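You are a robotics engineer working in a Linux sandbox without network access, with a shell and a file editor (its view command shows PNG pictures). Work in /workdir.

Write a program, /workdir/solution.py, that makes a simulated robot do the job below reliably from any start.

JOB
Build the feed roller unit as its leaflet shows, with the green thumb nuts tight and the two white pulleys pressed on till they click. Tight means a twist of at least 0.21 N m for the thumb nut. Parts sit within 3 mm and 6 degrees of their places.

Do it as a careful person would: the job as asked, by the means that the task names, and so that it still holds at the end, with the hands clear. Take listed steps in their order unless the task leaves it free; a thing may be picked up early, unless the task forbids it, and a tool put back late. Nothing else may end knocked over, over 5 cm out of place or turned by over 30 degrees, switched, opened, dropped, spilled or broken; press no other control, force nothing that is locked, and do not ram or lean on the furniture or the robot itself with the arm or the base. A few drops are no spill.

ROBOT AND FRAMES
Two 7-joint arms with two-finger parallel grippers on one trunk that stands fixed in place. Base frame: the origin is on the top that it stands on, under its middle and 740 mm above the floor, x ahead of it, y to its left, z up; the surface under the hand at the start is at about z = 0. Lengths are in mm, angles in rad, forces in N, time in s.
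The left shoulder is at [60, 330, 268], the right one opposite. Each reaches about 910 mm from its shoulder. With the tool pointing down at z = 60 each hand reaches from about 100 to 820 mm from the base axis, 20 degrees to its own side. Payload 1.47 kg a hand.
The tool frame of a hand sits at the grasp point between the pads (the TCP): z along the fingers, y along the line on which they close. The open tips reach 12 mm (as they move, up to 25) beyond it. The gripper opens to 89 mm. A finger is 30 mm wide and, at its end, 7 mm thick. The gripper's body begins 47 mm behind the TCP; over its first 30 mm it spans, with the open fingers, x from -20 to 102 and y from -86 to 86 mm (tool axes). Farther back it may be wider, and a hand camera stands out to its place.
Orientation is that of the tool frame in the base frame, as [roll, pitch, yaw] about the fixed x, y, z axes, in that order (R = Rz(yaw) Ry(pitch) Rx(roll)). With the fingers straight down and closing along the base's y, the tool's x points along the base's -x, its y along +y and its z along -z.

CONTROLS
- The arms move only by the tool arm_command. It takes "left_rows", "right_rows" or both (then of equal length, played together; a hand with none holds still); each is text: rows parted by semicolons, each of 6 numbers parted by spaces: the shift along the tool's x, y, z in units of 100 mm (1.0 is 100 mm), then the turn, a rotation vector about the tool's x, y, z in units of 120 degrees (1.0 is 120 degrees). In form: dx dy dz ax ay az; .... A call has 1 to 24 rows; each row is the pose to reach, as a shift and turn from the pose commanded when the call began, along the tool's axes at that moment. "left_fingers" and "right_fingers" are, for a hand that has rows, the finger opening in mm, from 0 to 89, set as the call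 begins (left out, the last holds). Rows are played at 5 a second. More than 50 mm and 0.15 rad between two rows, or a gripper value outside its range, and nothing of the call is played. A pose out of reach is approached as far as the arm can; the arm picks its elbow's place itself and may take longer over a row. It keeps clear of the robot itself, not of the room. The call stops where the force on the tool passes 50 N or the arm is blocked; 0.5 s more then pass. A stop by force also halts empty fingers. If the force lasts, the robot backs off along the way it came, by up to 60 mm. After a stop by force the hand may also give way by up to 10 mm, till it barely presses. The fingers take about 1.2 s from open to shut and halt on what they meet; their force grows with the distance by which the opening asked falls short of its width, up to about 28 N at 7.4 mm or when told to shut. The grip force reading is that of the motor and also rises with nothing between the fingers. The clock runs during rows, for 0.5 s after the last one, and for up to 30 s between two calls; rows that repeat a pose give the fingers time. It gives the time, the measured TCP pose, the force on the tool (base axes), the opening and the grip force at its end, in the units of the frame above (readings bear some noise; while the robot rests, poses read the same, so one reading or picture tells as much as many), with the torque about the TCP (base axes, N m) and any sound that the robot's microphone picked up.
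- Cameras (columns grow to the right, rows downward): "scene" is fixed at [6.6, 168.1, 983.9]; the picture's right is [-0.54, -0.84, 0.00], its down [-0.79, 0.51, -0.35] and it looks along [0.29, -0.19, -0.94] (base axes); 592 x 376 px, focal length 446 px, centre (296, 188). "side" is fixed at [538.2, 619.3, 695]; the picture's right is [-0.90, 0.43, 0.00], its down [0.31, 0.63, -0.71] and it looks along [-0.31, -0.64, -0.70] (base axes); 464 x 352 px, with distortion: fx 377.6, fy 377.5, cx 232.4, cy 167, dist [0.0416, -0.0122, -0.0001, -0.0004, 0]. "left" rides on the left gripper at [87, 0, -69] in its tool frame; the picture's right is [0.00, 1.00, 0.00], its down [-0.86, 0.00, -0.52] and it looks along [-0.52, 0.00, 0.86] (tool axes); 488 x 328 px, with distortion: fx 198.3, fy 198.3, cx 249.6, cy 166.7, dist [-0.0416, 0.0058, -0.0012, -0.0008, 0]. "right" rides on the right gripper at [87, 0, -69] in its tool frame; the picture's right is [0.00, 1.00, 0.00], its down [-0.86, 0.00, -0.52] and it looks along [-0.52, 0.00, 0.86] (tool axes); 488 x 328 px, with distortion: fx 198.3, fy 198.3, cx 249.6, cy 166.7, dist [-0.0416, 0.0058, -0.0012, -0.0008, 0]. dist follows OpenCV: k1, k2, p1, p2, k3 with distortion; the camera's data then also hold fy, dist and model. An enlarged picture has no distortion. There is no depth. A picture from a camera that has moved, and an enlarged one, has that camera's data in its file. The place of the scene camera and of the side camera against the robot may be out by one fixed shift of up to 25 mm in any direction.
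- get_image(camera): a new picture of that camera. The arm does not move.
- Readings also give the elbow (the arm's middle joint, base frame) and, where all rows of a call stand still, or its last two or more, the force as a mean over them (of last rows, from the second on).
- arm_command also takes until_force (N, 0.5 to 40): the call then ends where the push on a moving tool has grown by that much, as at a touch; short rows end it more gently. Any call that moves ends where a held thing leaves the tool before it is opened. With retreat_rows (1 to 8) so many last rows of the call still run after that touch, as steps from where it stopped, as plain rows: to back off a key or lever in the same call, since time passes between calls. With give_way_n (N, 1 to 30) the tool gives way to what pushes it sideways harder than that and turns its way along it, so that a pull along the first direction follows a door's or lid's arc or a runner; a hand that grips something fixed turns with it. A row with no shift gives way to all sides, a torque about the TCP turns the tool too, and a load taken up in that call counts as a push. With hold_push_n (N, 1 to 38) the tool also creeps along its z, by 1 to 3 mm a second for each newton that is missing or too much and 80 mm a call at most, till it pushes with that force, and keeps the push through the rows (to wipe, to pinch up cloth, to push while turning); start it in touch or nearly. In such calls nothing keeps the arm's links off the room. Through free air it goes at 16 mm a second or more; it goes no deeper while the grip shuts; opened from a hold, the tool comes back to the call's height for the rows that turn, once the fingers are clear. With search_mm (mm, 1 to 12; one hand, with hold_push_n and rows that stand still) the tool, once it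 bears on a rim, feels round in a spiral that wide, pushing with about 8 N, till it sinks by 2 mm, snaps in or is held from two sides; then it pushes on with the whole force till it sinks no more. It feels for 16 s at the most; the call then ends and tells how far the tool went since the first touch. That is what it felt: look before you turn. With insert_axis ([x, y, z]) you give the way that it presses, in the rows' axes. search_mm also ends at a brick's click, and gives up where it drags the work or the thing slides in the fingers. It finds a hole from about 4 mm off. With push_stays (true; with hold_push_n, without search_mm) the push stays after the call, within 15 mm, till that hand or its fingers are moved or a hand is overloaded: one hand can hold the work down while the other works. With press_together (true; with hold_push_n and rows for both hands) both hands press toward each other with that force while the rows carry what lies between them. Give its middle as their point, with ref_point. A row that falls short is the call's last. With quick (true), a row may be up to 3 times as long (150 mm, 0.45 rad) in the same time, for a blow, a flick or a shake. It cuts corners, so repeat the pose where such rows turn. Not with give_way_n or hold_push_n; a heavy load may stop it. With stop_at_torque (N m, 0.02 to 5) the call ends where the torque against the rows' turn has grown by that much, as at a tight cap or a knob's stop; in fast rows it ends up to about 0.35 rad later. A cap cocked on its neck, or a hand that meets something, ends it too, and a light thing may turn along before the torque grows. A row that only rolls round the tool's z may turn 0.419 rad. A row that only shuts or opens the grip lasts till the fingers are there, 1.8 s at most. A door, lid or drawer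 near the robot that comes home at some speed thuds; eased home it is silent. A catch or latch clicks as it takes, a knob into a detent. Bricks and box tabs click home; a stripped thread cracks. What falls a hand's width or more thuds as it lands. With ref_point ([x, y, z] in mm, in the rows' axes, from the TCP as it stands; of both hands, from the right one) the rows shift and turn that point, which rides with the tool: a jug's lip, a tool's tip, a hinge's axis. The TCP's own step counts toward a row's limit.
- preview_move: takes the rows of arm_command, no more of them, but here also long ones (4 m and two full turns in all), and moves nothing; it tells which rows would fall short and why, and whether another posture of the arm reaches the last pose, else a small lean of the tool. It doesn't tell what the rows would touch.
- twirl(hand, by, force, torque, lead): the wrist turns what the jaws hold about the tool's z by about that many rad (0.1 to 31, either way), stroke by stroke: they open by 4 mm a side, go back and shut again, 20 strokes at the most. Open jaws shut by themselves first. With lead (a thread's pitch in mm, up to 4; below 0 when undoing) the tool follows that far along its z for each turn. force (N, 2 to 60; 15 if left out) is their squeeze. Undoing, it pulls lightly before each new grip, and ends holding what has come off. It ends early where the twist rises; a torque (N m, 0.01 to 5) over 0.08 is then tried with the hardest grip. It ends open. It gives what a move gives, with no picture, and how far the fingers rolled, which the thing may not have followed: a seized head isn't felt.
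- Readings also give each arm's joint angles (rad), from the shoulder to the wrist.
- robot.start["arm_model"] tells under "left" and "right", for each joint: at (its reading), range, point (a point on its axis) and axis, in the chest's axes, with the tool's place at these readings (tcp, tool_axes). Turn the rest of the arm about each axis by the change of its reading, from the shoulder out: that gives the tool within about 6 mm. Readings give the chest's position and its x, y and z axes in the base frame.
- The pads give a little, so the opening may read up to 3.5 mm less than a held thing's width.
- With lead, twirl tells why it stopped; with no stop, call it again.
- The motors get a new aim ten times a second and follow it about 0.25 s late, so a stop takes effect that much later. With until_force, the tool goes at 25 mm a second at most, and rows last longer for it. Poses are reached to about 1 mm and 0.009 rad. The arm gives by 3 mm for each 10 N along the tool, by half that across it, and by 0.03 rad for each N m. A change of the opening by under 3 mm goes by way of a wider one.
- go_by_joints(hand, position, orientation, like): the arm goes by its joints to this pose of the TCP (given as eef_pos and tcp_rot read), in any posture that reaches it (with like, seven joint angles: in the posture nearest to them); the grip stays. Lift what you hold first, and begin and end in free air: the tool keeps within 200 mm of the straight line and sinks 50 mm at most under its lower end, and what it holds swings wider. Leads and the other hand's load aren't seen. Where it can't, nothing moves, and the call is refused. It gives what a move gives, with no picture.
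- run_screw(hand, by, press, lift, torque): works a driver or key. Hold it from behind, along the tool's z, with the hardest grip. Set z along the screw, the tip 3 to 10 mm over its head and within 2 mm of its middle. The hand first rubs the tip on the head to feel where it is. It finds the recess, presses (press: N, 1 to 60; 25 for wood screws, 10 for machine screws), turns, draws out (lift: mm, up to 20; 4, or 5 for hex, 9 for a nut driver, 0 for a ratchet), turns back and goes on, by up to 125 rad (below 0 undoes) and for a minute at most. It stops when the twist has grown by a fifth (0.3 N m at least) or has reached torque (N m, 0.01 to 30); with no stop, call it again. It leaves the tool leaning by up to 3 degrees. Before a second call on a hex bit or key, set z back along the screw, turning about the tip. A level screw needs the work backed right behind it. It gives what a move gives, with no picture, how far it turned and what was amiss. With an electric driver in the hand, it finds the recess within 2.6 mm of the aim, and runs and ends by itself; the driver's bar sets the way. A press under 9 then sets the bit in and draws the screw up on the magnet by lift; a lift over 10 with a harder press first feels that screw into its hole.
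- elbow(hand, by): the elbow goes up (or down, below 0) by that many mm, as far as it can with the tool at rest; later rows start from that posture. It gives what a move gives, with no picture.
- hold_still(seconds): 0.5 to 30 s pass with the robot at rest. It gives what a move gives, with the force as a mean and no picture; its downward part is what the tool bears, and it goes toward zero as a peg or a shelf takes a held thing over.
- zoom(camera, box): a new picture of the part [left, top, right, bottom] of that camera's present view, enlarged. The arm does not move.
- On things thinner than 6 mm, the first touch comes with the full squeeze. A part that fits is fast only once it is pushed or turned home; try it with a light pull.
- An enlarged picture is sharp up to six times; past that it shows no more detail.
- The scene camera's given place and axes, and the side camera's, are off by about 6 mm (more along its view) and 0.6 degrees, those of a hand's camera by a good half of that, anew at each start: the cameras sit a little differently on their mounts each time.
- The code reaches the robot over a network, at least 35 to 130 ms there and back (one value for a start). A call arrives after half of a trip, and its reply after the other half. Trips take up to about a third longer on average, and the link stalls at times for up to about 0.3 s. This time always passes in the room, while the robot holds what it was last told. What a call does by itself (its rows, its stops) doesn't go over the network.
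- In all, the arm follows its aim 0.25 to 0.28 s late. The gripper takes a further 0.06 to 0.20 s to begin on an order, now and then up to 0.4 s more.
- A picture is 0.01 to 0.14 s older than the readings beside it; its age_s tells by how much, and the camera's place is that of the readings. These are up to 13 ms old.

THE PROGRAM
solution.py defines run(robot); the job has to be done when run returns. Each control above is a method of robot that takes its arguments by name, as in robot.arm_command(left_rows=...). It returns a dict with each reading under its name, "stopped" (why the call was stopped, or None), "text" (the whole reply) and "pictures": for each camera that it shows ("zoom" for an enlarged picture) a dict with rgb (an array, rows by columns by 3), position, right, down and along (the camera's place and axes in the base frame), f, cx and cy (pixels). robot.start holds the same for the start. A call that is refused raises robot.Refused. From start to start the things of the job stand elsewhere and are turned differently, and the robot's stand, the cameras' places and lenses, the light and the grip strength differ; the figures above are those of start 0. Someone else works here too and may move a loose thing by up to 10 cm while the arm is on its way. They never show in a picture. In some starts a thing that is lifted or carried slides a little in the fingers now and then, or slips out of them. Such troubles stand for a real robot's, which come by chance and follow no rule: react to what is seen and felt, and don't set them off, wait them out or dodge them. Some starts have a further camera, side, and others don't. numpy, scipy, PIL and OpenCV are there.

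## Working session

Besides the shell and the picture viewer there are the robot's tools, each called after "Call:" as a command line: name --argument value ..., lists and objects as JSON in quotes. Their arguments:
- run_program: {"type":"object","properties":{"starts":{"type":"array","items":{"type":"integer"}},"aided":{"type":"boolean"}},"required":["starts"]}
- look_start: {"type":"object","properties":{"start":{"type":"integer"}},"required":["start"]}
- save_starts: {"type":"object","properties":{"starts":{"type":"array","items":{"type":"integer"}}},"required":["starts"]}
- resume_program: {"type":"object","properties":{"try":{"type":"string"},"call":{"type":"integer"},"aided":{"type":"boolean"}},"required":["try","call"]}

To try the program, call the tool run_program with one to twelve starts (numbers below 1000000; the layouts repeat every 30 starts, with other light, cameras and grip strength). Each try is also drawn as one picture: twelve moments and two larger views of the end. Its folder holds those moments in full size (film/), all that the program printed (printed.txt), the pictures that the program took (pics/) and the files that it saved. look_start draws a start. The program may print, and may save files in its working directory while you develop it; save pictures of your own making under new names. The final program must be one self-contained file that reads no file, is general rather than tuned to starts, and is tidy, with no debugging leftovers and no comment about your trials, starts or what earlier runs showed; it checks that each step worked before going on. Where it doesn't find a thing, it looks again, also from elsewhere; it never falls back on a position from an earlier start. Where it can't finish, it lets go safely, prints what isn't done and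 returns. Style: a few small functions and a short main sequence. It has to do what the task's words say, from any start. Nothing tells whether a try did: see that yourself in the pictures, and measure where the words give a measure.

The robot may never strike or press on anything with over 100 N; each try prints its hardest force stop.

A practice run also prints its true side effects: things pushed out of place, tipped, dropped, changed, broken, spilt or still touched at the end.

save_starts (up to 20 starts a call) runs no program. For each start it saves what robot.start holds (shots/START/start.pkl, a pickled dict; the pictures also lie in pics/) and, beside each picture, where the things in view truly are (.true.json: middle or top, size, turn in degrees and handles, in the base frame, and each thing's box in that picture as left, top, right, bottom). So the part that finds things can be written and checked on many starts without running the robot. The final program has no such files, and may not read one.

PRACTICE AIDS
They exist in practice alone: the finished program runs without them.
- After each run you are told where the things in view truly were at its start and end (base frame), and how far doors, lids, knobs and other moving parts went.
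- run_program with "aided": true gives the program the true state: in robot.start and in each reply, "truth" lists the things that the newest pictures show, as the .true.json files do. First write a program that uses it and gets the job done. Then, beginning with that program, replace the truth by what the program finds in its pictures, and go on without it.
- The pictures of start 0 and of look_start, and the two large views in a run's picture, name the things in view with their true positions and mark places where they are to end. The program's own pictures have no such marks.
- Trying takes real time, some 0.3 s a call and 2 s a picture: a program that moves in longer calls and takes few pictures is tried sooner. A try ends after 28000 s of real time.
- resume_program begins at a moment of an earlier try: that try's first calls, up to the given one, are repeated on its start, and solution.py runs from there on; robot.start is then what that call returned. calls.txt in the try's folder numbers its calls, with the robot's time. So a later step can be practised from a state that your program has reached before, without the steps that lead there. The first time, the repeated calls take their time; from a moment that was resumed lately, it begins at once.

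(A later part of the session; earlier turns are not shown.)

```bash
cd /workdir; cat src/10_head.py src/20_parts.py src/30_vision.py
```

```text
"""Builds the feed roller unit.

Both hand cameras are calibrated on the base plate and survey the bench. Each
part is then measured from close by, stood upright if need be, carried over,
measured again in the fingers, fitted by touch and checked where it sits.
Lengths are in mm, angles in rad, forces in N.
"""
from collections import namedtuple
from functools import lru_cache
from itertools import product

import cv2
import numpy as np
from scipy.optimize import least_squares
from scipy.spatial.transform import Rotation

X, Y, Z = np.eye(3)
DEG = np.pi / 180


# ---------------------------------------------------------------- geometry

class Pose(namedtuple("Pose", "p R")):
    """A place and a rotation matrix; a @ b is the pose b, given in a's frame."""

    def __matmul__(self, other):
        return Pose(self.p + self.R @ other.p, self.R @ other.R)

    def inverse(self):
        return Pose(-self.R.T @ self.p, self.R.T)

    def moved(self, shift):
        return Pose(self.p + shift, self.R)

    def carry(self, points):
        return self.p + points @ self.R.T

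    @property
    def axis(self):
        return self.R[:, 2]


def unit(v):
    return v / (np.linalg.norm(v, axis=-1, keepdims=True) + 1e-12)


def spin(vector):
    return cv2.Rodrigues(np.asarray(vector, float))[0]


def turn_between(start, end):
    """The rotation vector, in base axes, that takes one orientation to another."""
    return Rotation.from_matrix(end @ start.T).as_rotvec()


def heading(angle):
    return np.array([np.cos(angle), np.sin(angle), 0.0])


def bearing(v):
    return np.arctan2(v[1], v[0])


def wrap(angle):
    return (angle + np.pi) % (2 * np.pi) - np.pi


def tilt_of(axis):
    return np.arccos(np.clip(axis[2], -1, 1))


def leaning(azimuth, tilt):
    """The orientation whose z leans by tilt toward azimuth."""
    return spin(Z * azimuth) @ spin(Y * tilt)


def pointing_down(yaw, pitch=0.0):
    """The tool's orientation with its camera side toward yaw, raised by pitch."""
    return leaning(yaw, -pitch) @ np.diag([1.0, -1.0, -1.0])


def spread(reach, step):
    return np.arange(-(reach // step), reach // step + 1) * step


def grid(*ranges):
    return np.stack(np.meshgrid(*ranges, indexing="ij"), -1).reshape(-1, len(ranges))


def circle(radius, centre, count):
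    """Points of a level circle, each followed by its tangent."""
    angle = (np.arange(count) + 0.5) * 2 * np.pi / count
    c, s, zero = np.cos(angle), np.sin(angle), np.zeros(count)
    return np.c_[centre + radius * np.c_[c, s, zero], -s, c, zero]


def segment(start, end, count):
    """Points of a straight edge, each followed by its tangent."""
    start, end = np.asarray(start, float), np.asarray(end, float)
    share = (np.arange(count)[:, None] + 0.5) / count
    return np.c_[start + share * (end - start), np.tile(unit(end - start), (count, 1))]


class Block(namedtuple("Block", "centre half top yaw radius slope", defaults=(0.0, 0.0, 0.0))):
    """An obstacle: a rounded rectangle on the bench, with a top that may rise along its x."""

    def offsets(self, points):
        """How far points lie beside the block, and how far over its top."""
        dx, dy = points[..., 0] - self.centre[0], points[..., 1] - self.centre[1]
        c, s = np.cos(self.yaw), np.sin(self.yaw)
        x, y = c * dx + s * dy, c * dy - s * dx
        beside = np.hypot((np.abs(x) - self.half[0]).clip(0), (np.abs(y) - self.half[1]).clip(0)) - self.radius
        return beside, points[..., 2] - self.top - self.slope * (x + self.half[0]).clip(0, 2 * self.half[0])

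    def gap(self, points):
        beside, over = self.offsets(points)
        return np.maximum(beside, over * 2 / (1 + 2 * self.slope))


# ------------------------------------------------------------------- parts

class Round:
    """A turned part: cylinders (radius, length) from foot to top, about its middle."""

    def __init__(self, name, steps, bore=0.0, hub=0.0, chamfer=0.7, reversible=False):
        self.name, self.bore, self.reversible = name, bore, reversible
        self.length = sum(length for _, length in steps)
        self.radius = max(radius for radius, _ in steps)
        levels = np.cumsum([0] + [length for _, length in steps]) - self.length / 2
        self.steps = np.c_[[radius for radius, _ in steps], levels[:-1], levels[1:]]
        rims = [(r, z, inward) for r, low, high in self.steps for z, inward in ((low, chamfer), (high, -chamfer))]
        rims += [(r, side * self.length / 2, -side * inward) for r, inward in ((bore, chamfer), (hub, 0)) if r
                 for side in (-1, 1)]
        self.rims = np.vstack([np.c_[circle(r, Z * z, count), np.full(count, inward)]
                               for r, z, inward in rims for count in [int(14 + 1.6 * r)]])
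        _, low, high = self.steps[self.steps[:, 0].argmax()]
        self.skin = circle(0.82 * self.radius, Z * (low + 2 * high) / 3, 24)[:, :3]
        self.corners = grid([-self.radius, self.radius], [-self.radius, self.radius], [-self.length / 2, self.length / 2])

    def outline(self, eye):
        """The rims and flanks seen from eye, as points and tangents in the part's frame."""
        edges = [self.rims]
        for (radius, low, high), side in product(self.steps, (-1, 1)):
            foot = radius * heading(bearing(eye) + side * np.arccos(radius / max(np.hypot(*eye[:2]), radius)))
            count = min(int((high - low) * np.hypot(*unit(eye)[:2]) / 2.2), 16)
            edges.append(np.c_[segment(foot + Z * low, foot + Z * high, count), np.zeros(count)])
        edges = np.vstack(edges)
        edges = edges[~self.hides(edges[:, :3], eye)]
        return edges[:, :3] + edges[:, 6:] * Z, edges[:, 3:6]

    def hides(self, points, eye):
        ray, hidden = eye - points, np.zeros(len(points), bool)
        nearest = -(points[:, :2] * ray[:, :2]).sum(1) / (ray[:, :2] ** 2).sum(1)
        for radius, low, high in self.steps:
            first, last = np.sort((np.array([low + 0.1, high - 0.1]) - points[:, 2:]) / (ray[:, 2:] + 1e-9)).clip(0, 1).T
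            passing = points[:, :2] + nearest.clip(first, last)[:, None] * ray[:, :2]
            hidden |= (last > first) & (np.hypot(*passing.T) < radius - 0.1)
        return hidden

    def depth(self, R):
        """How far the part reaches below its middle when turned by R."""
        rise = R[2, 2]
        return (self.steps[:, :1] * np.sqrt(max(1 - rise ** 2, 0)) - self.steps[:, 1:] * rise).max()

    def block(self, pose):
        half = (np.hypot(*pose.axis[:2]) * self.length / 2, 0)
        return Block(pose.p, half, pose.p[2] + self.depth(-pose.R), bearing(pose.axis), self.radius)


class Plate:
    """A flat bar with holes (place along x, radius), about its middle."""

    def __init__(self, name, size, holes):
        self.name, self.size, self.length = name, np.array(size, float), size[2]
        self.corners = self.size / 2 * grid([-1, 1], [-1, 1], [-1, 1])
        rim = self.corners[[1, 5, 7, 3]]
        self.edges = np.vstack([segment(rim[k - 1], rim[k], 16 + 14 * (k % 2)) for k in range(4)]
                               + [circle(r, X * x + Z * (size[2] / 2 - 0.7), 20) for x, r in holes])

    def outline(self, eye):
        return self.edges[:, :3], self.edges[:, 3:]

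    def depth(self, R):
        return np.abs(R[2]) @ self.size / 2

    def block(self, pose):
        return Block(pose.p, self.size / 2, pose.p[2] + self.depth(pose.R), bearing(pose.R[:, 0]))


SHAFT_X, STUD_X, STUD_TOP = 17.0, 66.0, 127.0
BASE = Plate("base plate", (180, 80, 16), [(-SHAFT_X, 7.15), (SHAFT_X, 7.15)])
TOP = Plate("top plate", (164, 40, 10), [(-STUD_X, 4.4), (-SHAFT_X, 7.15), (SHAFT_X, 7.15), (STUD_X, 4.4)])
PAD = Plate("pad", (225, 150, 8), [])
BUSH = Round("bronze bush", [(7, 9.5), (11, 9)], bore=4.15)
SHAFT = Round("roller shaft", [(4, 17), (5, 77), (4, 22), (3, 14)], chamfer=0.5)
ROLLER = Round("feed roller", [(15, 22)], bore=5.2, hub=9.5, chamfer=1.0, reversible=True)
SLEEVE = Round("short sleeve", [(9, 30)], bore=5.2, reversible=True)
PILLAR = Round("long pillar", [(8, 88)], bore=4.3, reversible=True)
NUT = Round("thumb nut", [(8, 6), (14.8, 10)], bore=4.1, chamfer=0.6)
PULLEY = Round("pulley", [(13, 14)], bore=3.0, chamfer=0.2, reversible=True)
SMALL_PARTS = (BUSH, ROLLER, SLEEVE, NUT, PULLEY)

# Lowest and highest tint against the bench: log red/green, log green/blue, log brightness.
TINTS = {BASE: ((-0.7, -0.15, -9), (-0.17, 0.17, 9)), TOP: ((-2, -2, -9), (-0.2, -0.3, 9)),
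         PAD: ((-0.05, 0.14, -9), (0.45, 0.8, 9)), BUSH: ((-0.1, -0.1, -2), (0.6, 1.6, 9)),
         ROLLER: ((0.25, 0.1, -2), (2, 2, 9)), SLEEVE: ((-0.2, -0.3, -9), (0.25, 0.2, -0.25)),
         NUT: ((-3, 0.1, -2), (-0.25, 2, 9)), PULLEY: ((-0.15, -0.15, 0), (0.2, 0.2, 9)),
         PILLAR: ((-0.2, -0.3, -9), (0.3, 0.45, 9)), SHAFT: ((-0.2, -0.3, -9), (0.35, 0.6, 9))}

# ------------------------------------------------------------------ vision

def edge_tensor(image):
    """The colour gradient's products xx, xy and yy at each pixel."""
    image = cv2.GaussianBlur(image, (0, 0), 0.7)
    gx, gy = (cv2.Sobel(image, cv2.CV_32F, *order) / 8 for order in ((1, 0), (0, 1)))
    return np.dstack([(gx * gx).sum(2), (gx * gy).sum(2), (gy * gy).sum(2)])


def ridges(tensor):
    """A vector at each pixel: about 1 long on any clear edge, at twice the angle of its normal."""
    xx, xy, yy = np.moveaxis(tensor, 2, 0)
    return np.dstack([xx - yy, 2 * xy]) / (cv2.dilate(xx + yy, np.ones((3, 3))) + 0.05)[..., None]


def camera_pose(picture):
    return Pose(np.array(picture["position"]), np.array([picture[name] for name in ("right", "down", "along")]).T)


class View:
    """An enlarged picture with its camera's place and the edges that it shows."""

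    def __init__(self, picture, distance, error, grey):
        self.rgb, self.f, self.grey = picture["rgb"], picture["f"], grey
        self.centre = np.array([picture["cx"], picture["cy"]]) - 0.5
        self.told = camera_pose(picture)
        self.correct(error)
        image = np.sqrt(self.rgb.astype(np.float32))
        self.tensor = edge_tensor(image)
        self.scale = min(1.0, distance / self.f / 0.7)
        self.field = ridges(edge_tensor(cv2.resize(image, None, fx=self.scale, fy=self.scale,
                                                   interpolation=cv2.INTER_AREA)))

    def correct(self, error):
        self.eye, self.axes = self.told @ Pose(error[:3], spin(error[3:]))

    def project(self, points):
        local = (points - self.eye) @ self.axes
        return self.centre + self.f * local[..., :2] / local[..., 2:]

    def on_plane(self, pixels, height):
        pixels = np.asarray(pixels, float)
        rays = np.insert((pixels - self.centre) / self.f, 2, 1.0, axis=-1) @ self.axes.T
        return self.eye + rays * (height - self.eye[2]) / rays[..., 2:]

    def shows(self, points, margin=2):
        pixels = self.project(points)
        return ((pixels > margin) & (pixels < np.array(self.rgb.shape[1::-1]) - 1 - margin)).all(-1)

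    def sample(self, image, points):
        pixels = self.project(points).astype(np.float32)
        return cv2.remap(image, pixels[..., 0], pixels[..., 1], cv2.INTER_CUBIC)

    def trace(self, shape, pose):
        """A shape's visible edge points, the way across each in space, and its normal in the picture."""
        points, tangents = shape.outline(pose.R.T @ (self.eye - pose.p))
        points, tangents = pose.carry(points), tangents @ pose.R.T
        along = unit(self.project(points + 0.1 * tangents) - self.project(points))
        return points, unit(np.cross(points - self.eye, tangents)), along[:, 1] - 1j * along[:, 0]

    def agreement(self, shape, pose, shifts):
        """For each shift of the shape, how much of its outline lies on edges (0 to 1)."""
        points, _, normal = self.trace(shape, pose)
        pixels = ((self.project(points) + 0.5) * self.scale).astype(int)
        steps = np.rint((self.project(pose.p + shifts) - self.project(pose.p)) * self.scale).astype(int)
        inner, outer = pixels - pixels.min(0), steps - steps.min(0)
        size = inner.max(0) + outer.max(0) + 1
        if size.max() > 1500:
            return np.zeros(len(shifts))
        template = np.zeros((inner[:, 1].max() + 1, inner[:, 0].max() + 1, 2), np.float32)
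        np.add.at(template, (inner[:, 1], inner[:, 0]), np.c_[(normal ** 2).real, (normal ** 2).imag] / len(points))
        window = cv2.warpAffine(self.field, np.c_[np.eye(2), -pixels.min(0) - steps.min(0)], size.tolist(),
                                flags=cv2.INTER_NEAREST)
        return cv2.matchTemplate(window, template, cv2.TM_CCORR)[outer[:, 1], outer[:, 0]]

    def nearest_edges(self, shape, pose, reach):
        """Outline points, the way across each, how far along it the picture's edge lies, and a weight."""
        points, across, normal = self.trace(shape, pose)
        offsets = np.linspace(-reach, reach, 25)
        tensor = self.sample(self.tensor, points[:, None] + offsets[:, None] * across[:, None])
        weights = np.c_[normal.real ** 2, 2 * normal.real * normal.imag, normal.imag ** 2]
        strength = np.sqrt(np.einsum("pok,pk->po", tensor, weights).clip(0))
        peaks = np.zeros_like(strength)
        peaks[:, 1:-1] = strength[:, 1:-1] * (strength[:, 1:-1] >= np.maximum(strength[:, :-2], strength[:, 2:]))
        best = (np.sqrt(peaks) * np.exp(-(offsets / reach) ** 2)).argmax(1)
        weight = np.minimum(peaks[np.arange(len(points)), best] / 0.25, 1) * self.shows(points)
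        return points, across, offsets[best], weight

    def tint(self, points):
        """The colour at a grid of points, against that of the bench."""
        red, green, blue = np.moveaxis(np.log((self.sample(self.rgb, points) + 4.0) / self.grey), -1, 0)
        return np.stack([red - green, green - blue, (red + green + blue) / 3], -1)

    def looks_like(self, shape, pose):
        """Whether the colour at that pose suits the part."""
        tint = np.median(self.tint(pose.carry(shape.skin)[None])[0], axis=0)
        tint[2] -= np.median(self.tint(circle(shape.radius + 9, pose.p, 24)[None, :, :3])[0, :, 2])
        return suits(tint, shape)


def suits(tint, shape):
    low, high = TINTS[shape]
    return ((tint > low) & (tint < high)).all(-1)


def bench_colour(views):
    """The prevailing colour in a camera's pictures."""
    pixels = np.vstack([view.rgb[::8, ::8].reshape(-1, 3) for view in views]) + 4.0
    return np.median(pixels / pixels[:, 1:2], axis=0)


Fit = namedtuple("Fit", "shape pose score")


def scan(views, shape, poses, shifts):
    """Each pose at its best shift, the best first."""
    fits = []
    for pose in poses:
        scores = np.mean([view.agreement(shape, pose, shifts) for view in views], axis=0)
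        fits.append(Fit(shape, pose.moved(shifts[scores.argmax()]), scores.max()))
    return sorted(fits, key=lambda fit: -fit.score)


def refine(views, shape, pose, give, axes=np.eye(3), reaches=(2.0, 1.5, 1.0, 0.8, 0.6, 0.6)):
    """Draws the outline onto the edges; give is how far it may shift along and turn about the axes."""
    freedom, total = np.kron(np.eye(2), axes) * give, np.zeros(6)
    for reach in reaches:
        found = [view.nearest_edges(shape, pose, reach) for view in views]
        points, across, offset, weight = (np.concatenate(column) for column in zip(*found))
        slope, step = np.c_[across, np.cross(points - pose.p, across)] @ freedom, np.zeros(6)
        for _ in range(4):
            weighted = slope.T * weight / (1 + ((offset - slope @ step) / (0.35 * reach)) ** 2)
            step = np.linalg.solve(weighted @ slope + np.eye(6), weighted @ offset - total)
        total, twist = total + step, freedom @ step
        pose = Pose(pose.p + twist[:3], spin(twist[3:]) @ pose.R)
    return Fit(shape, pose, np.mean(weight * np.exp(-((offset - slope @ step) / 0.35) ** 2)))


def resting(shape, place, support, tilts, turns):
    """Poses of a part on a support at that height, at each tilt and so many azimuths."""
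    poses = []
    for tilt in tilts:
        half = shape.reversible and tilt == 90
        for k in range(1 if tilt % 180 == 0 else turns // 2 if half else turns):
            R = leaning(2 * np.pi * k / turns, tilt * DEG)
            poses.append(Pose(np.array([place[0], place[1], support + shape.depth(R)]), R))
    return poses



def calibrate(views, base):
    """The camera's error on its mount and the base plate's fit, from several views of the plate."""
    sightings = []
    for view in views:
        rough = scan([view], BASE, [base], grid(spread(14, 1.0), spread(14, 1.0), [0.0]))[0].pose
        seen = refine([view], BASE, rough, (5, 5, 5, 0.02, 0.02, 0.05), reaches=(3, 3, 2, 1.5, 1, 1)).pose
        points, across, offset, weight = view.nearest_edges(BASE, seen, 0.8)
        pixels = view.project(points + offset[:, None] * across)
        sightings.append((seen.inverse().carry(points), pixels, unit(view.project(points + across) - pixels), weight))

    def placed(x):
        return Pose(base.p + x[6:9], spin(Z * x[9]) @ base.R)

    def misfit(x):
        gaps = [x[:6] / (30, 30, 30, 0.1, 0.1, 0.1)]
        for view, (points, pixels, normal, weight) in zip(views, sightings):
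            view.correct(x[:6])
            gaps.append(((view.project(placed(x).carry(points)) - pixels) * normal).sum(1) * weight)
        return np.concatenate(gaps)

    x = np.zeros(10)
    for scale in (3.0, 0.5):
        x = least_squares(misfit, x, loss="cauchy", f_scale=scale, x_scale="jac").x
    for view in views:
        view.correct(x[:6])
    return x[:6], refine(views, BASE, placed(x), np.zeros(6), reaches=(0.8,))
```

```bash
cd /workdir; cat src/35_find.py src/40_arm.py src/50_bench.py
```

```text
# ------------------------------------------------------------ finding things

def ground_map(height):
    """The bench as a grid of points 2 mm apart at that height; x runs down the rows."""
    x, y = np.meshgrid(np.arange(-150, 760, 2.0), np.arange(-1000, 1100, 2.0), indexing="ij")
    return np.dstack([x, y, np.full_like(x, height)])


def flat_patches(views, shape):
    """Places where a patch has the colour and size of that plate, the likeliest first."""
    points = ground_map(shape.length)
    votes = sum(view.shows(points) * (2.0 * suits(view.tint(points), shape) - 0.9) for view in views)
    mask = cv2.morphologyEx((votes > 0).astype(np.uint8), cv2.MORPH_OPEN, np.ones((3, 3)))
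    fits = []
    for contour in cv2.findContours(mask, cv2.RETR_EXTERNAL, cv2.CHAIN_APPROX_NONE)[0]:
        patch = points[contour[:, 0, 1], contour[:, 0, 0], :2].astype(np.float32)
        middle, sides, angle = cv2.minAreaRect(patch)
        misfit = np.abs(np.sort(sides)[::-1] - shape.size[:2]).max()
        if misfit < 35:
            yaw = angle * DEG + (sides[0] < sides[1]) * np.pi / 2
            fits.append(Fit(shape, Pose(np.r_[middle, shape.length / 2], spin(Z * yaw)), 1 - misfit / 35))
    return sorted(fits, key=lambda fit: -fit.score)


def leaflets(views):
    """The sloping leaflets as blocks, each told by the long white margin at its foot."""
    points = ground_map(0.0)
    found = np.zeros(points.shape[:2], np.uint8)
    for view in views:
        tint = view.tint(points).astype(np.float32)
        light = cv2.blur(tint[..., 2], (5, 1))
        white = view.shows(points) & (np.abs(tint[..., :2]) < 0.18).all(-1)
        found |= white & np.roll(white, 3, 0) & (light > np.roll(light, 3, 0) + 0.22)
    found = cv2.morphologyEx(found, cv2.MORPH_OPEN, np.ones((1, 15)))
    found = cv2.morphologyEx(found, cv2.MORPH_CLOSE, np.ones((3, 25)))
    blocks = []
    _, _, boxes, middles = cv2.connectedComponentsWithStats(found)
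    for (column, _, width, _, _), (_, row) in zip(boxes[1:], middles[1:]):
        foot = points[int(row), column + width // 2] - 4 * X
        if foot[0] > 300 and width > 150 and all(block.gap(foot) > 0 for block in blocks):
            blocks.append(Block(foot + 95 * X, (95, width + 2), 0.0, slope=1.45))
    return blocks


def sightings(view, shape, tilts, turns, allowed):
    """Places in a survey picture where the part may rest at one of the tilts."""
    fits, shifts = [], grid(spread(75, 1.0), spread(75, 1.0), [0.0])
    rows, columns = view.rgb.shape[:2]
    for pixel in grid(np.array([1, 3, 5, 7]) * columns / 8, np.array([1, 3, 5]) * rows / 6):
        middle = view.on_plane(pixel, 10.0)
        usable = allowed(middle + shifts) & view.shows(middle + shifts, 8)
        if not usable.any():
            continue
        poses = resting(shape, middle, PAD.length / 2, tilts, turns)
        scores = np.array([view.agreement(shape, pose, shifts) for pose in poses])
        best = (scores.max(0) * usable).reshape(151, 151)
        for k in np.flatnonzero((best > 0.25) & (best == cv2.dilate(best, np.ones((15, 15))))):
            pose = poses[scores[:, k].argmax()].moved(shifts[k])
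            fit = scan([view], shape, [pose], grid(spread(2, 0.5), spread(2, 0.5), [0.0]))[0]
            if view.looks_like(shape, fit.pose):
                fits.append(fit)
    return fits


def poles(views, shape, allowed):
    """Places where the long part may stand, told by its upright flanks."""
    points = ground_map(0.0)[::, ::]
    points = cv2.resize(points.astype(np.float32), None, fx=2, fy=2)
    rows, columns = np.nonzero(allowed(points))
    points = points[rows.min():rows.max(), columns.min():columns.max()]
    total, count = np.zeros((2, *points.shape[:2]))
    for view in views:
        usable = view.shows(points + 35 * Z) & view.shows(points + 95 * Z)
        if not usable.any():
            continue
        v, u = np.indices(view.field.shape[:2])
        nadir = view.project(view.eye - Z) * view.scale
        normal = -np.exp(2j * np.arctan2(v - nadir[1], u - nadir[0]))
        upright = (view.field[..., 0] * normal.real + view.field[..., 1] * normal.imag).astype(np.float32)
        upright = cv2.resize(upright, view.rgb.shape[1::-1])
        flank = shape.radius * unit(np.cross(Z, points - view.eye))
        sides = [np.mean([view.sample(upright, points + side + z * Z) for z in range(35, 96, 12)], axis=0)
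                 for side in (flank, -flank)]
        weight = usable * np.linalg.norm(points[..., :2] - view.eye[:2], axis=-1).clip(0, 150)
        total, count = total + weight * np.minimum(*sides), count + weight
    score = total / (count + 60) * allowed(points)
    peaks = (score > 0.12) & (score == cv2.dilate(score, np.ones((15, 15))))
    return [Fit(shape, Pose(point + Z * (PAD.length + shape.length / 2), np.eye(3)), value)
            for point, value in zip(points[peaks], score[peaks])]


def distinct(fits, apart=15.0):
    """The best fit at each place, the best first."""
    kept = []
    for fit in sorted(fits, key=lambda fit: -fit.score):
        if all(np.linalg.norm((fit.pose.p - other.pose.p)[:2]) > apart for other in kept):
            kept.append(fit)
    return kept

# --------------------------------------------------------------------- arm

def tip_reach(width):
    """How far the finger tips stand beyond the TCP at that opening."""
    return np.sqrt(56.3 ** 2 - ((width - 17) / 2) ** 2) - 31.0


@lru_cache(maxsize=None)
def gripper(width, spacing=7):
    """Points on the gripper's and wrist's surface, in the tool frame."""
    tip, w = tip_reach(width), width / 2
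    boxes = [((-15, w, tip - 42), (15, w + 7, tip), 1), ((-9, w + 7, tip - 47), (9, w + 13, tip - 11), 1),
             ((-16, w + 7, -47), (16, w + 24, tip - 43), 1), ((-16, w + 24, -60), (16, w + 38, tip - 53), 1),
             ((-16, w + 38, -85), (16, w / 1.5 + 57, -38), 1), ((-20, 0, -120), (32, 52, -47), 1),
             ((-57, 0, -118), (-33, 22, -82), 1), ((32, 0, -120), (80, 17, -88), 1),
             ((70, 0, -97), (108, 17, -66), 1), ((-42, 0, -310), (42, 48, -120), 3)]
    points = []
    for low, high, coarse in boxes:
        inside = grid(*(np.linspace(a, b, int((b - a) / spacing / coarse) + 2) for a, b in zip(low, high)))
        points.append(inside[((inside == low) & [True, False, True] | (inside == high)).any(1)
                             | (inside[:, 1] == w)])
    return np.vstack([np.vstack(points), np.vstack(points) * (1, -1, 1)])


class Arm:
    """One arm with its gripper and camera."""

    def __init__(self, robot, side):
        self.robot, self.side = robot, side
        self.sign = 1 if side == "left" else -1
        self.shoulder = np.array([60.0, 330.0 * self.sign, 268.0])
        self.note(robot.start)
        self.lens = robot.start["pictures"][side]
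        self.mount = self.pose.inverse() @ camera_pose(self.lens)
        self.error, self.grey = np.zeros(6), np.ones(3)

    def note(self, reply, aim=None):
        """Takes in a reply's readings; the aim stands unless the tool was held back from it."""
        names = ("eef_pos", "tcp_rot", "force", "wrist_torque", "grip_width")
        place, angles, self.force, self.torque, self.width = (np.array(reply[f"{self.side}_{n}"]) for n in names)
        self.pose = Pose(place, Rotation.from_euler("xyz", angles).as_matrix())
        arrived = aim is not None and not reply["stopped"] and np.linalg.norm(aim.p - place) < 7
        self.aim = aim if arrived else self.pose
        return reply

    def command(self, poses, fingers=None, **options):
        rows = [np.r_[step.p / 100, turn_between(np.eye(3), step.R) / (120 * DEG)]
                for step in (self.aim.inverse() @ pose for pose in poses)]
        options[self.side + "_rows"] = "; ".join(" ".join(f"{value:.5f}" for value in row) for row in rows)
        if fingers is not None:
            options[self.side + "_fingers"] = float(fingers)
        return self.note(self.robot.arm_command(**options), None if "hold_push_n" in options else poses[-1])

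    def move(self, target, step=30.0, **options):
        """Goes straight to the target; the reply tells whether it was stopped."""
        while True:
            shift, turn = target.p - self.aim.p, turn_between(self.aim.R, target.R)
            count = int(max(np.linalg.norm(shift) / step, np.linalg.norm(turn) / 0.13)) + 1
            reply = self.command([Pose(self.aim.p + shift * k / count, spin(turn * k / count) @ self.aim.R)
                                  for k in range(1, min(count, 24) + 1)], **options)
            if count <= 24 or reply["stopped"]:
                return reply

    def shift(self, by, step=30.0, **options):
        return self.move(self.aim.moved(by), step, **options)

    def grip(self, width):
        return self.command([self.aim], fingers=width)

    def posture(self, pose):
        """Joint angles for the pose with the elbow up and the arm in one plane."""
        wrist = pose.p - 247 * pose.axis - self.shoulder
        azimuth, out = bearing(wrist), np.hypot(*wrist[:2]) - 76
        bend = np.arccos(np.clip((out ** 2 + wrist[2] ** 2 - 297.7 ** 2 - 351.2 ** 2) / (2 * 297.7 * 351.2), -0.92, 1))
        lift = np.arctan2(out, wrist[2]) - np.arctan2(351.2 * np.sin(bend), 297.7 + 351.2 * np.cos(bend)) - 0.178
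        fold = bend + 0.401
        nod = np.pi - lift - fold - np.arcsin(pose.axis @ heading(azimuth))
        roll = wrap(bearing(pose.R[:, 1]) + np.pi / 2 - azimuth)
        return np.array([-self.sign * azimuth, lift, 0, fold, 0, nod, self.sign * roll])

    def strain(self, pose):
        """How awkward the pose is for the arm; infinite if it is out of reach."""
        wrist = pose.p - 247 * pose.axis - self.shoulder
        out = np.hypot(*wrist[:2])
        span = np.hypot(out - 76, wrist[2])
        first, *_, nod, roll = self.posture(pose)
        if out < 130 or not 150 < span < 632 or abs(roll) > 2.85 or abs(first) > 2.6 or not -1.0 < nod < 2.6:
            return np.inf
        return max(0, 260 - out) / 50 + max(0, span - 570) / 40 + max(0, abs(roll) - 2.0)

    def swing(self, target):
        """Goes to the target by the joints; tells whether it could."""
        angles = Rotation.from_matrix(target.R).as_euler("xyz")
        try:
            self.note(self.robot.go_by_joints(hand=self.side, position=target.p.tolist(), orientation=angles.tolist(),
                                              like=self.posture(target).tolist()), target)
        except self.robot.Refused:
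            return False
        return True

    def look(self, point, size):
        """An enlarged picture, about size mm high at the point."""
        x, y, depth = (self.pose @ self.mount).inverse().carry(point)
        half = np.clip(size / depth * self.lens["f"] / 2, 27, 164) * np.array([488 / 328, 1])
        bent = 1 + self.lens["dist"][0] * (x * x + y * y) / depth ** 2
        middle = np.array([self.lens["cx"], self.lens["cy"]]) + self.lens["f"] * bent * np.array([x, y]) / depth
        middle = middle.clip(half, np.array([488, 328]) - half)
        box = np.r_[middle - half, middle + half].round().astype(int).tolist()
        return View(self.robot.zoom(camera=self.side, box=box)["pictures"]["zoom"], depth, self.error, self.grey)

    def sights(self, eye, point):
        """Tool poses that put the camera at eye with the point in clear view, each with a cost."""
        options = []
        for yaw, pitch in product(range(0, 360, 15), range(-24, 40, 12)):
            R = pointing_down(yaw * DEG, pitch * DEG)
            x, y, z = unit(point - eye) @ R
            offside = np.hypot(np.arctan2(-x, z) / DEG - 17, np.arcsin(y) / DEG / 2) / 8
            pose = Pose(eye - R @ self.mount.p, R)
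            if offside < 2 and self.strain(pose) < np.inf:
                turn = np.linalg.norm(turn_between(self.aim.R, R))
                options.append((offside ** 2 + abs(pitch) / 30 + 0.4 * turn + self.strain(pose), pose))
        return options

# ------------------------------------------------------------------- bench

SHOULDERS = np.array([(60.0, 330.0, 262.0), (60.0, -330.0, 262.0)])
ROBOT_BLOCKS = [Block((0, 0), (0, 0), 46, radius=52), Block((15, 0), (40, 35), 102), Block((0, 0), (0, 0), 2000, radius=30),
                *(Block(shoulder, (0, 0), 14, radius=65) for shoulder in SHOULDERS),
                *(Block(shoulder, (0, 0), 260, radius=55) for shoulder in SHOULDERS)]
SURVEY = [(400, 850), (130, 760), (400, 600), (60, 520), (400, 350), (190, 330), (400, 110), (110, 130)]


class Trouble(Exception):
    """A step went wrong in a way that calls for another look and another try."""


def crowding(poses, points, blocks):
    """For each tool pose, a cost for the nearness of its points to things; infinite if they may touch."""
    cost = np.zeros(len(poses))
    reach = np.linalg.norm(points, axis=1).max() + 30
    clouds = np.array([pose.carry(points) for pose in poses], np.float32)
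    gaps = [np.linalg.norm(clouds - shoulder, axis=-1).min(1) - 108 for shoulder in SHOULDERS]
    gaps += [2 * clouds[..., 2].min(1)]
    gaps += [block.gap(clouds).min(1) for block in blocks if block.offsets(poses[0].p)[0] < reach]
    for gap in gaps:
        cost += np.where(gap < 1.5, np.inf, (10 / gap.clip(1.5, 20) - 0.5))
    return cost


class Bench:
    """The arms, what is known to stand around them, and safe ways of moving and looking."""

    def __init__(self, robot):
        self.arms = [Arm(robot, "left"), Arm(robot, "right")]
        self.active = None
        self.fixtures = []
        self.loose = []
        self.fitted = []

    def blocks(self, without=None):
        fits = [fit for fit in self.loose + self.fitted if fit is not without]
        return self.fixtures + [fit.shape.block(fit.pose) for fit in fits]

    def safe_height(self, arm, target, load):
        """The height of the TCP at which the hand and its load clear everything on the way."""
        ends = [pose.p - arm.shoulder for pose in (arm.aim, target)]
        way = [arm.shoulder * (1, 1, 0) + radius * heading(azimuth) for radius, azimuth in
               np.linspace(*[(np.hypot(*end[:2]), bearing(end)) for end in ends], 12)]
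        points = np.vstack([gripper(89, 60), gripper(17, 60), *load])
        points = np.vstack([points @ pose.R.T for pose in (arm.aim, target)])
        points = np.vstack([points @ spin(Z * k * np.pi / 5) for k in range(10)]) + np.array(way)[:, None]
        height = 100 - points[..., 2].min()
        for beside, over in (block.offsets(points) for block in self.blocks()):
            height = max(height, 30 - over[beside < 35].min(initial=np.inf))
        return height

    def travel(self, arm, target, load=()):
        """Rises, swings over and comes down to the target; tells whether the arm can get there."""
        if self.active not in (None, arm):
            self.park(self.active)
        self.active = arm
        height = self.safe_height(arm, target, load)
        if arm.aim.p[2] < height - 5:
            arm.shift(Z * (height - arm.aim.p[2]))
        above = target.moved(Z * max(height - target.p[2], 0))
        return arm.swing(above) and (height <= target.p[2] or arm.move(target, 20))

    def park(self, arm):
        if arm.aim.p[2] < 330:
            arm.shift(Z * (330 - arm.aim.p[2]))
        self.active = None
        if not arm.swing(Pose(np.array([130.0, 680.0 * arm.sign, 400.0]), pointing_down(1.4 * arm.sign))):
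            raise Trouble(f"the {arm.side} arm cannot get out of the way")

    def clear_sights(self, arm, eye, point):
        options = arm.sights(eye, point)
        if not options:
            return []
        near = crowding([pose for _, pose in options], gripper(89, 20), self.blocks() + ROBOT_BLOCKS)
        return [option for option, cost in zip(options, near) if cost < 0.5]

    def observe(self, arm, point, offset, size):
        """A picture of the point from about that offset, or from the nearest place that the arm can take."""
        for k in range(6):
            eye = point + offset + Z * 15 * k
            out = (eye - arm.shoulder) * (1, 1, 0)
            eye += unit(out) * np.clip(450 - np.linalg.norm(out), -45 * k, 45 * k)
            for _, pose in sorted(self.clear_sights(arm, eye, point), key=lambda option: option[0])[:2]:
                if self.travel(arm, pose):
                    return [arm.look(point, size)]
        return []

    def survey(self, arm, places):
        views = []
        for place in places:
            out = (place - arm.shoulder) * (1, 1, 0)
            away = np.linalg.norm(out)
            views += self.observe(arm, place, Z * 500 + unit(out) * (np.clip(away, 330, 560) - away), 360)
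        return views

    def calibrate(self, arm, base):
        """Views the base plate in as many different ways as the arm allows, and fits the camera to them."""
        eyes = [base.p + Z * 280 + 140 * heading(k * np.pi / 4) for k in range(8)] + [base.p + Z * 290]
        poses = [pose for eye in eyes for _, pose in self.clear_sights(arm, eye, base.p) if arm.strain(pose) < 1.5]
        traits = np.array([np.r_[pose.R[:, 0], 2 * pose.axis, 3 * unit((pose @ arm.mount).inverse().carry(base.p))]
                           for pose in poses])
        if len(poses) < 20:
            return None
        novelty, chosen = np.linalg.norm(traits - traits.mean(0), axis=1), []
        for _ in range(9):
            chosen.append(poses[novelty.argmax()])
            novelty = np.minimum(novelty + 9 * (len(chosen) == 1), np.linalg.norm(traits - traits[novelty.argmax()], axis=1))
        chosen.sort(key=lambda pose: arm.posture(pose)[6])
        views = [arm.look(base.p, 190) for pose in chosen if self.travel(arm, pose)]
        return calibrate(views, base) if len(views) > 5 else None
```

```bash
cd /workdir; for f in xb.sh dev/harness.py dev/load.py dev/truth.py dev/data.py dev/x3.py dev/x_common.py dev/x1.py dev/t_x.py dev/t_flat.py dev/t_mos.py mont.py; do echo "## $f"; cat $f; done; head -c 600 dev/x_truth.py
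```

```text
## xb.sh
#!/bin/bash
# experiment build: xb.sh dev/x1.py
cd /workdir; { for f in src/[1-8]* "$@" dev/harness.py; do cat $f; echo; done; } > solution.py; python3 -m py_compile solution.py
## dev/harness.py

# ======================= development harness (not part of the final program)
import pickle as _pk, time as _tm, traceback as _tb
np.set_printoptions(precision=2, suppress=True, linewidth=220)
_log = None
def log(*a):
    print(*a, file=_log, flush=True)
class _Proxy:
    def __init__(s, robot):
        s._r = robot; s.start = robot.start; s.Refused = robot.Refused; s.n = 0; s.clock = robot.start['clock']
    def __getattr__(s, name):
        f = getattr(s._r, name)
        def call(**k):
            s.n += 1
            a = {q: (v if not q.endswith('_rows') else '%d:%s' % (v.count(';') + 1, np.array(v.split(';')[-1].split(), float) * [100, 100, 100, 120, 120, 120])) for q, v in k.items() if q != 'like'}
            a = {q: (np.array(v) if isinstance(v, list) else round(v, 2) if isinstance(v, float) else v) for q, v in a.items()}
            head = '  #%d %s %s' % (s.n, name, ' '.join('%s=%s' % kv for kv in a.items()))
            try: r = f(**k)
            except s._r.Refused as e:
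                log(head, 'REFUSED', str(e)[:200]); raise
            side = k.get('hand') or ('left' if 'left_rows' in k else 'right')
            if side + '_eef_pos' in r and name != 'preview_move':
                s.clock = r.get('clock', s.clock)
                extra = {q: v for q, v in r.items() if q not in s.start and q not in ('truth','stops so far') and 'joints allow' not in q and 'mean force' not in q}
                log(head, '->', 't%.0f' % s.clock, 'p', r[side + '_eef_pos'], 'F', r[side + '_force'], 'T', r[side + '_wrist_torque'], 'w', r[side + '_grip_width'], r[side + '_finger_force'], (r['stopped'] or '').replace('the force on the tool','F').replace(' (left hand)','').replace(' (right hand)','')[:110], extra or '')
            elif name == 'preview_move': log(head, '->', r['text'][:200].replace('\n', ' '))
            else: log(head)
            return r
        return call
def draw(view, items, name=None):
    im = np.ascontiguousarray(cv2.resize(view.rgb, None, fx=2, fy=2, interpolation=cv2.INTER_CUBIC))
    for shape, pose in items:
        for u, v in view.project(view.trace(shape, pose)[0]):
            if abs(u) < 1e4 and abs(v) < 1e4: cv2.circle(im, (int(round((2 * u + .5) * 8)), int(round((2 * v + .5) * 8))), 10, (255, 0, 255), -1, cv2.LINE_AA, 3)
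    if name: cv2.imwrite(name + '.jpg', im[..., ::-1])
    return im
_run = run
def run(robot):
    global _log, ROBOT
    _log = open('log.txt', 'w'); ROBOT = _Proxy(robot); t = _tm.time()
    try: _run(ROBOT)
    except Exception:
        log(_tb.format_exc()); print(_tb.format_exc()[-900:])
    print('calls', ROBOT.n, 'clock', ROBOT.clock, 'real %.0f' % (_tm.time() - t))
## dev/load.py
import glob,pickle,time,json,re,sys
exec(''.join(open(f).read() for f in sorted(glob.glob('/workdir/src/[1-8]*.py'))))
run=None; exec(open('/workdir/dev/harness.py').read()); log=print
def pics(run):
    out={}
    for f in sorted(glob.glob(f'/workdir/runs/{run}/pics/*_zoom.json')):
        d={k:np.array(v) if isinstance(v,list) else v for k,v in json.load(open(f)).items()}
        d['rgb']=cv2.imread(f[:-4]+'png')[...,::-1].copy(); out[int(f.split('/')[-1].split('_')[0])]=d
    return out
def sheet(ims,cols,name='a',s=.5):
    ims=[cv2.resize(i,None,fx=s,fy=s,interpolation=cv2.INTER_AREA) for i in ims]; h=max(i.shape[0] for i in ims); w=max(i.shape[1] for i in ims)
    ims=[np.pad(i,((0,h-i.shape[0]),(0,w-i.shape[1]),(0,0))) for i in ims]; ims+=[ims[0]*0]*(-len(ims)%cols)
    cv2.imwrite(f'/workdir/v/{name}.png',np.vstack([np.hstack(ims[k:k+cols]) for k in range(0,len(ims),cols)])[...,::-1])
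## dev/truth.py
import json,glob
def truth(s):
    th={}
    for f in glob.glob(f'/workdir/shots/{s%30}/pics/*.true.json'):
        for t in json.load(open(f))['things']: th[(t['name'],tuple(t['centre']))]=t
    return [dict(t,kind=t['name'].split()[1]) for t in th.values()]
## dev/data.py
from load import *
from truth import *
K={'bush':BUSH,'roller':ROLLER,'sleeve':SLEEVE,'nut':NUT,'pillar':PILLAR,'shaft':SHAFT,'plate':TOP}
def data(s,run='015'):
    r=f'{run}_start{s}'; D=pickle.load(open(f'/workdir/runs/{r}/d.pkl','rb')); P=pics(r); keys=sorted(P); V=[]; k=0
    for side in ('left','right'):
        d=D[side]; V+=[View(P[i],500,d['error'],d['grey']) for i in keys[k:k+d['n']]]; k+=d['n']
    return D,P,V,Pose(*D['left']['base'])
def region(V,base):
    blocks=leaflets(V)+ROBOT_BLOCKS
    def allowed(p):
        p=p*(1,1,0); ok=(np.abs(p[...,1]-base.p[1])<430)&(p[...,0]<620)&(p[...,0]>-90)
        for b in blocks: ok&=b.offsets(p)[0]>3
        return ok
    return allowed
## dev/x3.py
def run(robot):
    B = Bench(robot); D = {}
    for arm in B.arms: B.park(arm)
    B.fixtures = [Block((300, 0), (300, 1000), 200)]
    tiles = {}
    for arm in B.arms:
        V = tiles[arm.side] = B.survey(arm, [np.array([x, y * arm.sign, 0.]) for x, y in SURVEY]); arm.grey = bench_colour(V)
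        for v in V: v.grey = arm.grey
    V = tiles['left'] + tiles['right']; base = flat_patches(V, BASE)[0].pose; leaf = leaflets(V); log('base', base.p, leaf)
    B.fixtures = leaf + [Block(base.p, (90, 40), 140, bearing(base.R[:, 0])), Block(base.p + 110 * X, (40, 330), 142)]
    for arm in B.arms[::-1]:
        c = B.calibrate(arm, base)
        if c:
            arm.error, fit = c; log('cal', arm.side, arm.error[:3], arm.error[3:] / DEG, fit.pose.p, bearing(fit.pose.R[:, 0]) / DEG, fit.score); base = fit.pose
        D[arm.side] = dict(error=arm.error, grey=arm.grey, n=len(tiles[arm.side]), base=tuple(fit.pose) if c else None)
    D['close'] = []
    for t in TRUTH:
        p = np.array(t['centre']); p[2] = max(p[2], 10)
        arm = min([a for a in B.arms if D[a.side]['base']], key=lambda a: abs(np.linalg.norm((p - a.shoulder)[:2]) - 400))
        side = np.cross(Z, unit((p - arm.shoulder) * (1, 1, 0))); n = []
        for s in (1, -1):
            if B.observe(arm, p, Z * (265 - p[2] * .5) + s * 75 * side, max(75, t['size'][2] * .9)): n.append(robot.n)
        D['close'].append((t, arm.side, n))
    _pk.dump(D, open('d.pkl', 'wb'))
## dev/x_common.py

def rise(arm, z=200):
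    if arm.pose.p[2] < z: arm.move(Pose(np.r_[arm.aim.p[:2], z], arm.aim.R), 30)
def out_yaw(arm, p): return bearing(p - arm.shoulder)
def go(arm, T):
    if not arm.swing(T): raise RuntimeError('no swing %s' % (T.p,))
def park(arm):
    rise(arm, 350); go(arm, Pose(np.array([130, 680 * arm.sign, 400.]), pointing_down(arm.sign * 1.4)))
def calib(arm, base):
    V = []; y = out_yaw(arm, base.p)
    for dy, sl in ((0, 0), (1.4, 0), (-1.4, 0), (0, 28), (0, -10), (0.7,25)):
        go(arm, arm.viewpoint(base.p, 300, y + dy, sl * DEG)); V.append(arm.look(base.p, 190))
    arm.error, base, m = calibrate(V, base); log('cal', arm.error[:3], arm.error[3:] / DEG, base.p, bearing(base.R[:, 0]) / DEG, m)
    return base
N = [0]
def measure(arm, shape, p, yaw=None):
    p = np.array(p, float); y = out_yaw(arm, p) if yaw is None else yaw; V = []
    for dy in (0.9, -0.9):
        rise(arm); go(arm, arm.viewpoint(p, 290 - p[2] + (30 if shape.length > 100 else 0), y + dy, 15 * DEG)); V.append(arm.look(p, max(80, shape.length)))
    f = scan(V, shape, [Pose(p, np.eye(3))], grid(spread(6, .7), spread(6, .7), [0.]))[0]
    g = refine(V, shape, f.pose, (3, 3, 1, .01, .01, 0)); N[0] += 1
    log('measure', shape.name, 'hint', p, 'scan', f.pose.p, round(f.score, 2), 'fit', g.pose.p, g.pose.axis / DEG, round(g.score, 2))
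    cv2.imwrite('m%02d.jpg' % N[0], np.hstack([draw(v, [(shape, g.pose)]) for v in V])[..., ::-1])
    return g.pose
def settle(arm, T, tol=.35, n=4):
    for k in range(n):
        if k and np.linalg.norm((arm.pose.p - T.p)[:2]) < tol: break
        arm.move(T, 10)
def pick(arm, shape, pose, yaw, depth=9, dia=None, spare=12):
    dia = dia or 2 * shape.steps[-1, 0]
    T = Pose(pose.p + Z * (shape.length / 2 - depth + tip_reach(dia)), pointing_down(yaw))
    rise(arm); go(arm, Pose(np.r_[T.p[:2], max(200, T.p[2] + 50)], T.R)); arm.grip(dia + spare)
    arm.move(T.moved(Z * (depth + 8)), 20)
    arm.move(T, 6, until_force=6); arm.grip(0)
    held = arm.pose.inverse() @ pose
    log('picked', shape.name, 'w', arm.width, 'held', held.p)
    arm.shift(Z * 25, 8); rise(arm, 200 + shape.length)
    return held
def inhand(arm, shape, held):
    pose = arm.pose @ held; v = arm.look(pose.p, max(50, shape.length * .9)); N[0] += 1
    f = scan([v], shape, [pose], grid(spread(3, .5), spread(3, .5), [0.]))[0]
    out = []
    for give in ((2, 2, .1, .003, .03, 0), (2, 2, 2, .003, .03, 0)):
        g = refine([v], shape, f.pose, give, arm.pose.R); h = arm.pose.inverse() @ g.pose; out.append(h)
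        log('inhand', shape.name, 'prior', held.p, 'fit', h.p, h.axis / DEG, round(g.score, 2))
    draw(v, [(shape, arm.pose @ out[0])], 'm%02d' % N[0])
    return out[0]
def tool_for(held, target, yaw):
    R = pointing_down(yaw); a = R @ held.axis; R = spin(np.cross(a, Z)) @ R
    return Pose(target - R @ held.p, R)
def snap(arm, p, size=120, items=()):
    v = arm.look(np.array(p, float), size); N[0] += 1; draw(v, items, 'm%02d' % N[0]); return v
## dev/x1.py
def put(L, shape, held, seat, yaw, above, over, width, step=2, **k):
    T = tool_for(held, seat, yaw)
    go(L, Pose(np.r_[T.p[:2], max(T.p[2] + above + 25, 200)], T.R)); 
    if L.move(T.moved(Z * above), 15, until_force=10)['stopped']: raise RuntimeError('hit')
    log('err', L.pose.p - T.p)
    r = L.move(T.moved(-Z * over), step, until_force=5); log('IN', shape.name, L.pose.p - T.p)
    if L.pose.p[2] - T.p[2] > 3:
        r = L.command([L.aim], hold_push_n=10, search_mm=3); log(r['text'][:400]); log('IN2', shape.name, L.pose.p - T.p)
    snap(L, seat, 90, [(shape, L.pose @ held)])
    L.grip(width); L.shift(Z * 45); snap(L, seat, 120, [(shape, Pose(seat, np.eye(3)))]); rise(L)
def run(robot):
    L, R = Arm(robot, 'left'), Arm(robot, 'right'); park(R); rise(L, 300)
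    base = calib(L, Pose(np.array([262, 11, 7.5]), spin(Z * np.pi / 2)))
    _pk.dump((L.error, base.p, base.R), open('cal.pkl', 'wb'))
    for side, p in ((1, (297, 302, 17.25)), (-1, (499, 297, 9.25))):
        pose = measure(L, BUSH, p); held = pick(L, BUSH, pose, 0.0, depth=7); held = inhand(L, BUSH, held)
        put(L, BUSH, held, base.carry(np.array([side * 17, 0, 7.5])) + Z * (9.25 - 9.5), side * 70 * DEG, 14, 2, 28)
    for side, p in ((1, (362, 215, 75)), (-1, (382, -132, 75))):
        pose = measure(L, SHAFT, p); held = pick(L, SHAFT, pose, 0.0, depth=34, dia=8); held = inhand(L, SHAFT, held)
        put(L, SHAFT, held, base.carry(np.array([side * 17, 0, 7.5])) + Z * (9 - 18 + 65), side * 90 * DEG, 23, 4, 18)
    for shape, z, places in ((ROLLER, 35, ((425, 296, 11), (368, -182, 19))), (SLEEVE, 61, ((169, 11, 15), (337, -1, 15)))):
      for side, p in zip((1, -1), places):
        pose = measure(L, shape, p); held = pick(L, shape, pose, -90 * DEG if p[0] < 400 and p[1] > -100 else 0., depth=9); held = inhand(L, shape, held)
        seat = base.carry(np.array([side * 17, 0, 0])); seat[2] = z
        T = tool_for(held, seat, side * 90 * DEG); low = max(T.p[2], 97) - T.p[2]
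        put(L, shape, held, seat + Z * low, side * 90 * DEG, 142 + shape.length / 2 - z - low, 0 if low else 2, 2 * shape.radius + 6, 4)
## dev/t_x.py
from data import *
ims=[]
for s in (3,9,13,24):
    D,P,V,base=data(s); row=[]
    for t in truth(s):
        if t['kind']!='shaft': continue
        c=np.array(t['centre']); n=0
        for v in V:
            if v.shows(c-50*Z,10) and v.shows(c+30*Z,10) and n<3:
                u,w=v.project(c); row.append(cv2.resize(cv2.getRectSubPix(v.rgb,(120,120),(u,w)),None,fx=2,fy=2,interpolation=cv2.INTER_CUBIC)); n+=1
    row=(row+[row[0]*0]*6)[:5]
    for t,side,ns in D['close']:
        if t['kind']=='shaft':
            for n in ns: row.append(cv2.resize(P[n]['rgb'][:,80:407],(240,240),interpolation=cv2.INTER_AREA))
    ims+=row
sheet(ims,7,s=1)
## dev/t_flat.py
from load import *
from truth import *
def survey(f):
    P=pickle.load(open(f,'rb')); V=[View(p,500,np.zeros(6),np.ones(3)) for p in P]
    for sd in (True,False):
        W=[v for v,p in zip(V,P) if (p['p'][1]>0)==sd]; g=bench_colour(W)
        for v in W: v.grey=g
    return V
if __name__=='__main__':
  for f in sorted(glob.glob('../runs/00[78]_*/survey.pkl')):
    s=int(re.search(r'start(\d+)',f)[1]); V=survey(f); t=time.time(); print('start',s,V[0].grey,V[-1].grey,[x['centre'] for x in truth(s) if x['kind']=='plate'])
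    for sh in (BASE,TOP,PAD): print('  ',sh.name,[(x.pose.p[:2].round().tolist(),round(bearing(x.pose.R[:,0])/DEG),round(float(x.score),2)) for x in flat_patches(V,sh)])
    print('   feet',[(b.centre[0]-95,b.centre[1],b.half[1]) for b in leaflets(V)],round(time.time()-t,1))
## dev/t_mos.py
from t_flat import *
def mosaic(V,h=0.):
    G=ground_map(h); best=np.full(G.shape[:2],1e9); im=np.zeros(G.shape,np.uint8)
    for v in V:
        d=np.linalg.norm(v.project(G)-[244,163],axis=-1)+1e9*~v.shows(G); m=d<best; best[m]=d[m]; im[m]=(v.sample(v.rgb,G)/v.grey).clip(0,255)[m]
    return im
def px(x,y): return int((y+1000)/2),int((x+150)/2)
if __name__=='__main__':
  ims=[]
  for s in map(int,sys.argv[1:]):
    V=survey(glob.glob(f'../runs/00[78]_start{s}/survey.pkl')[0]); im=mosaic(V)
    for b in leaflets(V): cv2.line(im,px(b.centre[0]-95,b.centre[1]-b.half[1]),px(b.centre[0]-95,b.centre[1]+b.half[1]),(255,0,255),2)
    ims.append(im[::-1,::-1][20:420])
  sheet(ims,2,s=.8)
## mont.py
import sys
from PIL import Image
def mont(fs,out,cols=3,rot=False,scale=1):
    ims=[Image.open(f).convert('RGB') for f in fs]
    if rot: ims=[i.rotate(180) for i in ims]
    w=max(i.width for i in ims); h=max(i.height for i in ims)
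    rows=(len(ims)+cols-1)//cols
    im=Image.new('RGB',(w*cols,h*rows))
    for k,i in enumerate(ims): im.paste(i,(w*(k%cols),h*(k//cols)))
    if scale!=1: im=im.resize((int(im.width*scale),int(im.height*scale)),Image.LANCZOS)
    im.save(out)
if __name__=='__main__':
    mont(sys.argv[5:],sys.argv[1],int(sys.argv[2]),sys.argv[3]=='r',float(sys.argv[4]))
_K={(376.2, 108.9, 427.3, -177.9): [{'kind': 'shaft', 'centre': [362.0, 215.0, 75.0], 'size': [10.0, 10.0, 130.0], 'tilt': 0, 'yaw': 97.0}, {'kind': 'roller', 'centre': [90.0, -76.0, 11.0], 'size': [30.0, 30.0, 22.0], 'tilt': 0, 'yaw': 118.0}, {'kind': 'sleeve', 'centre': [169.0, 11.0, 15.0], 'size': [18.0, 18.0, 30.0], 'tilt': 0, 'yaw': -66.0}, {'kind': 'nut', 'centre': [142.0, 60.0, 8.0], 'size': [30.0, 30.0, 16.0], 'tilt': 0, 'yaw': -105.0}], (389.4, -40.6, 409.3, -493.1): [{'kind': 'nut', 'centre': [391.0, -98.0, 10.0], 'size': [30.0, 30.0, 16.0], 'tilt': 12, 'yaw': -92.0}, {'kind': 'plate
```

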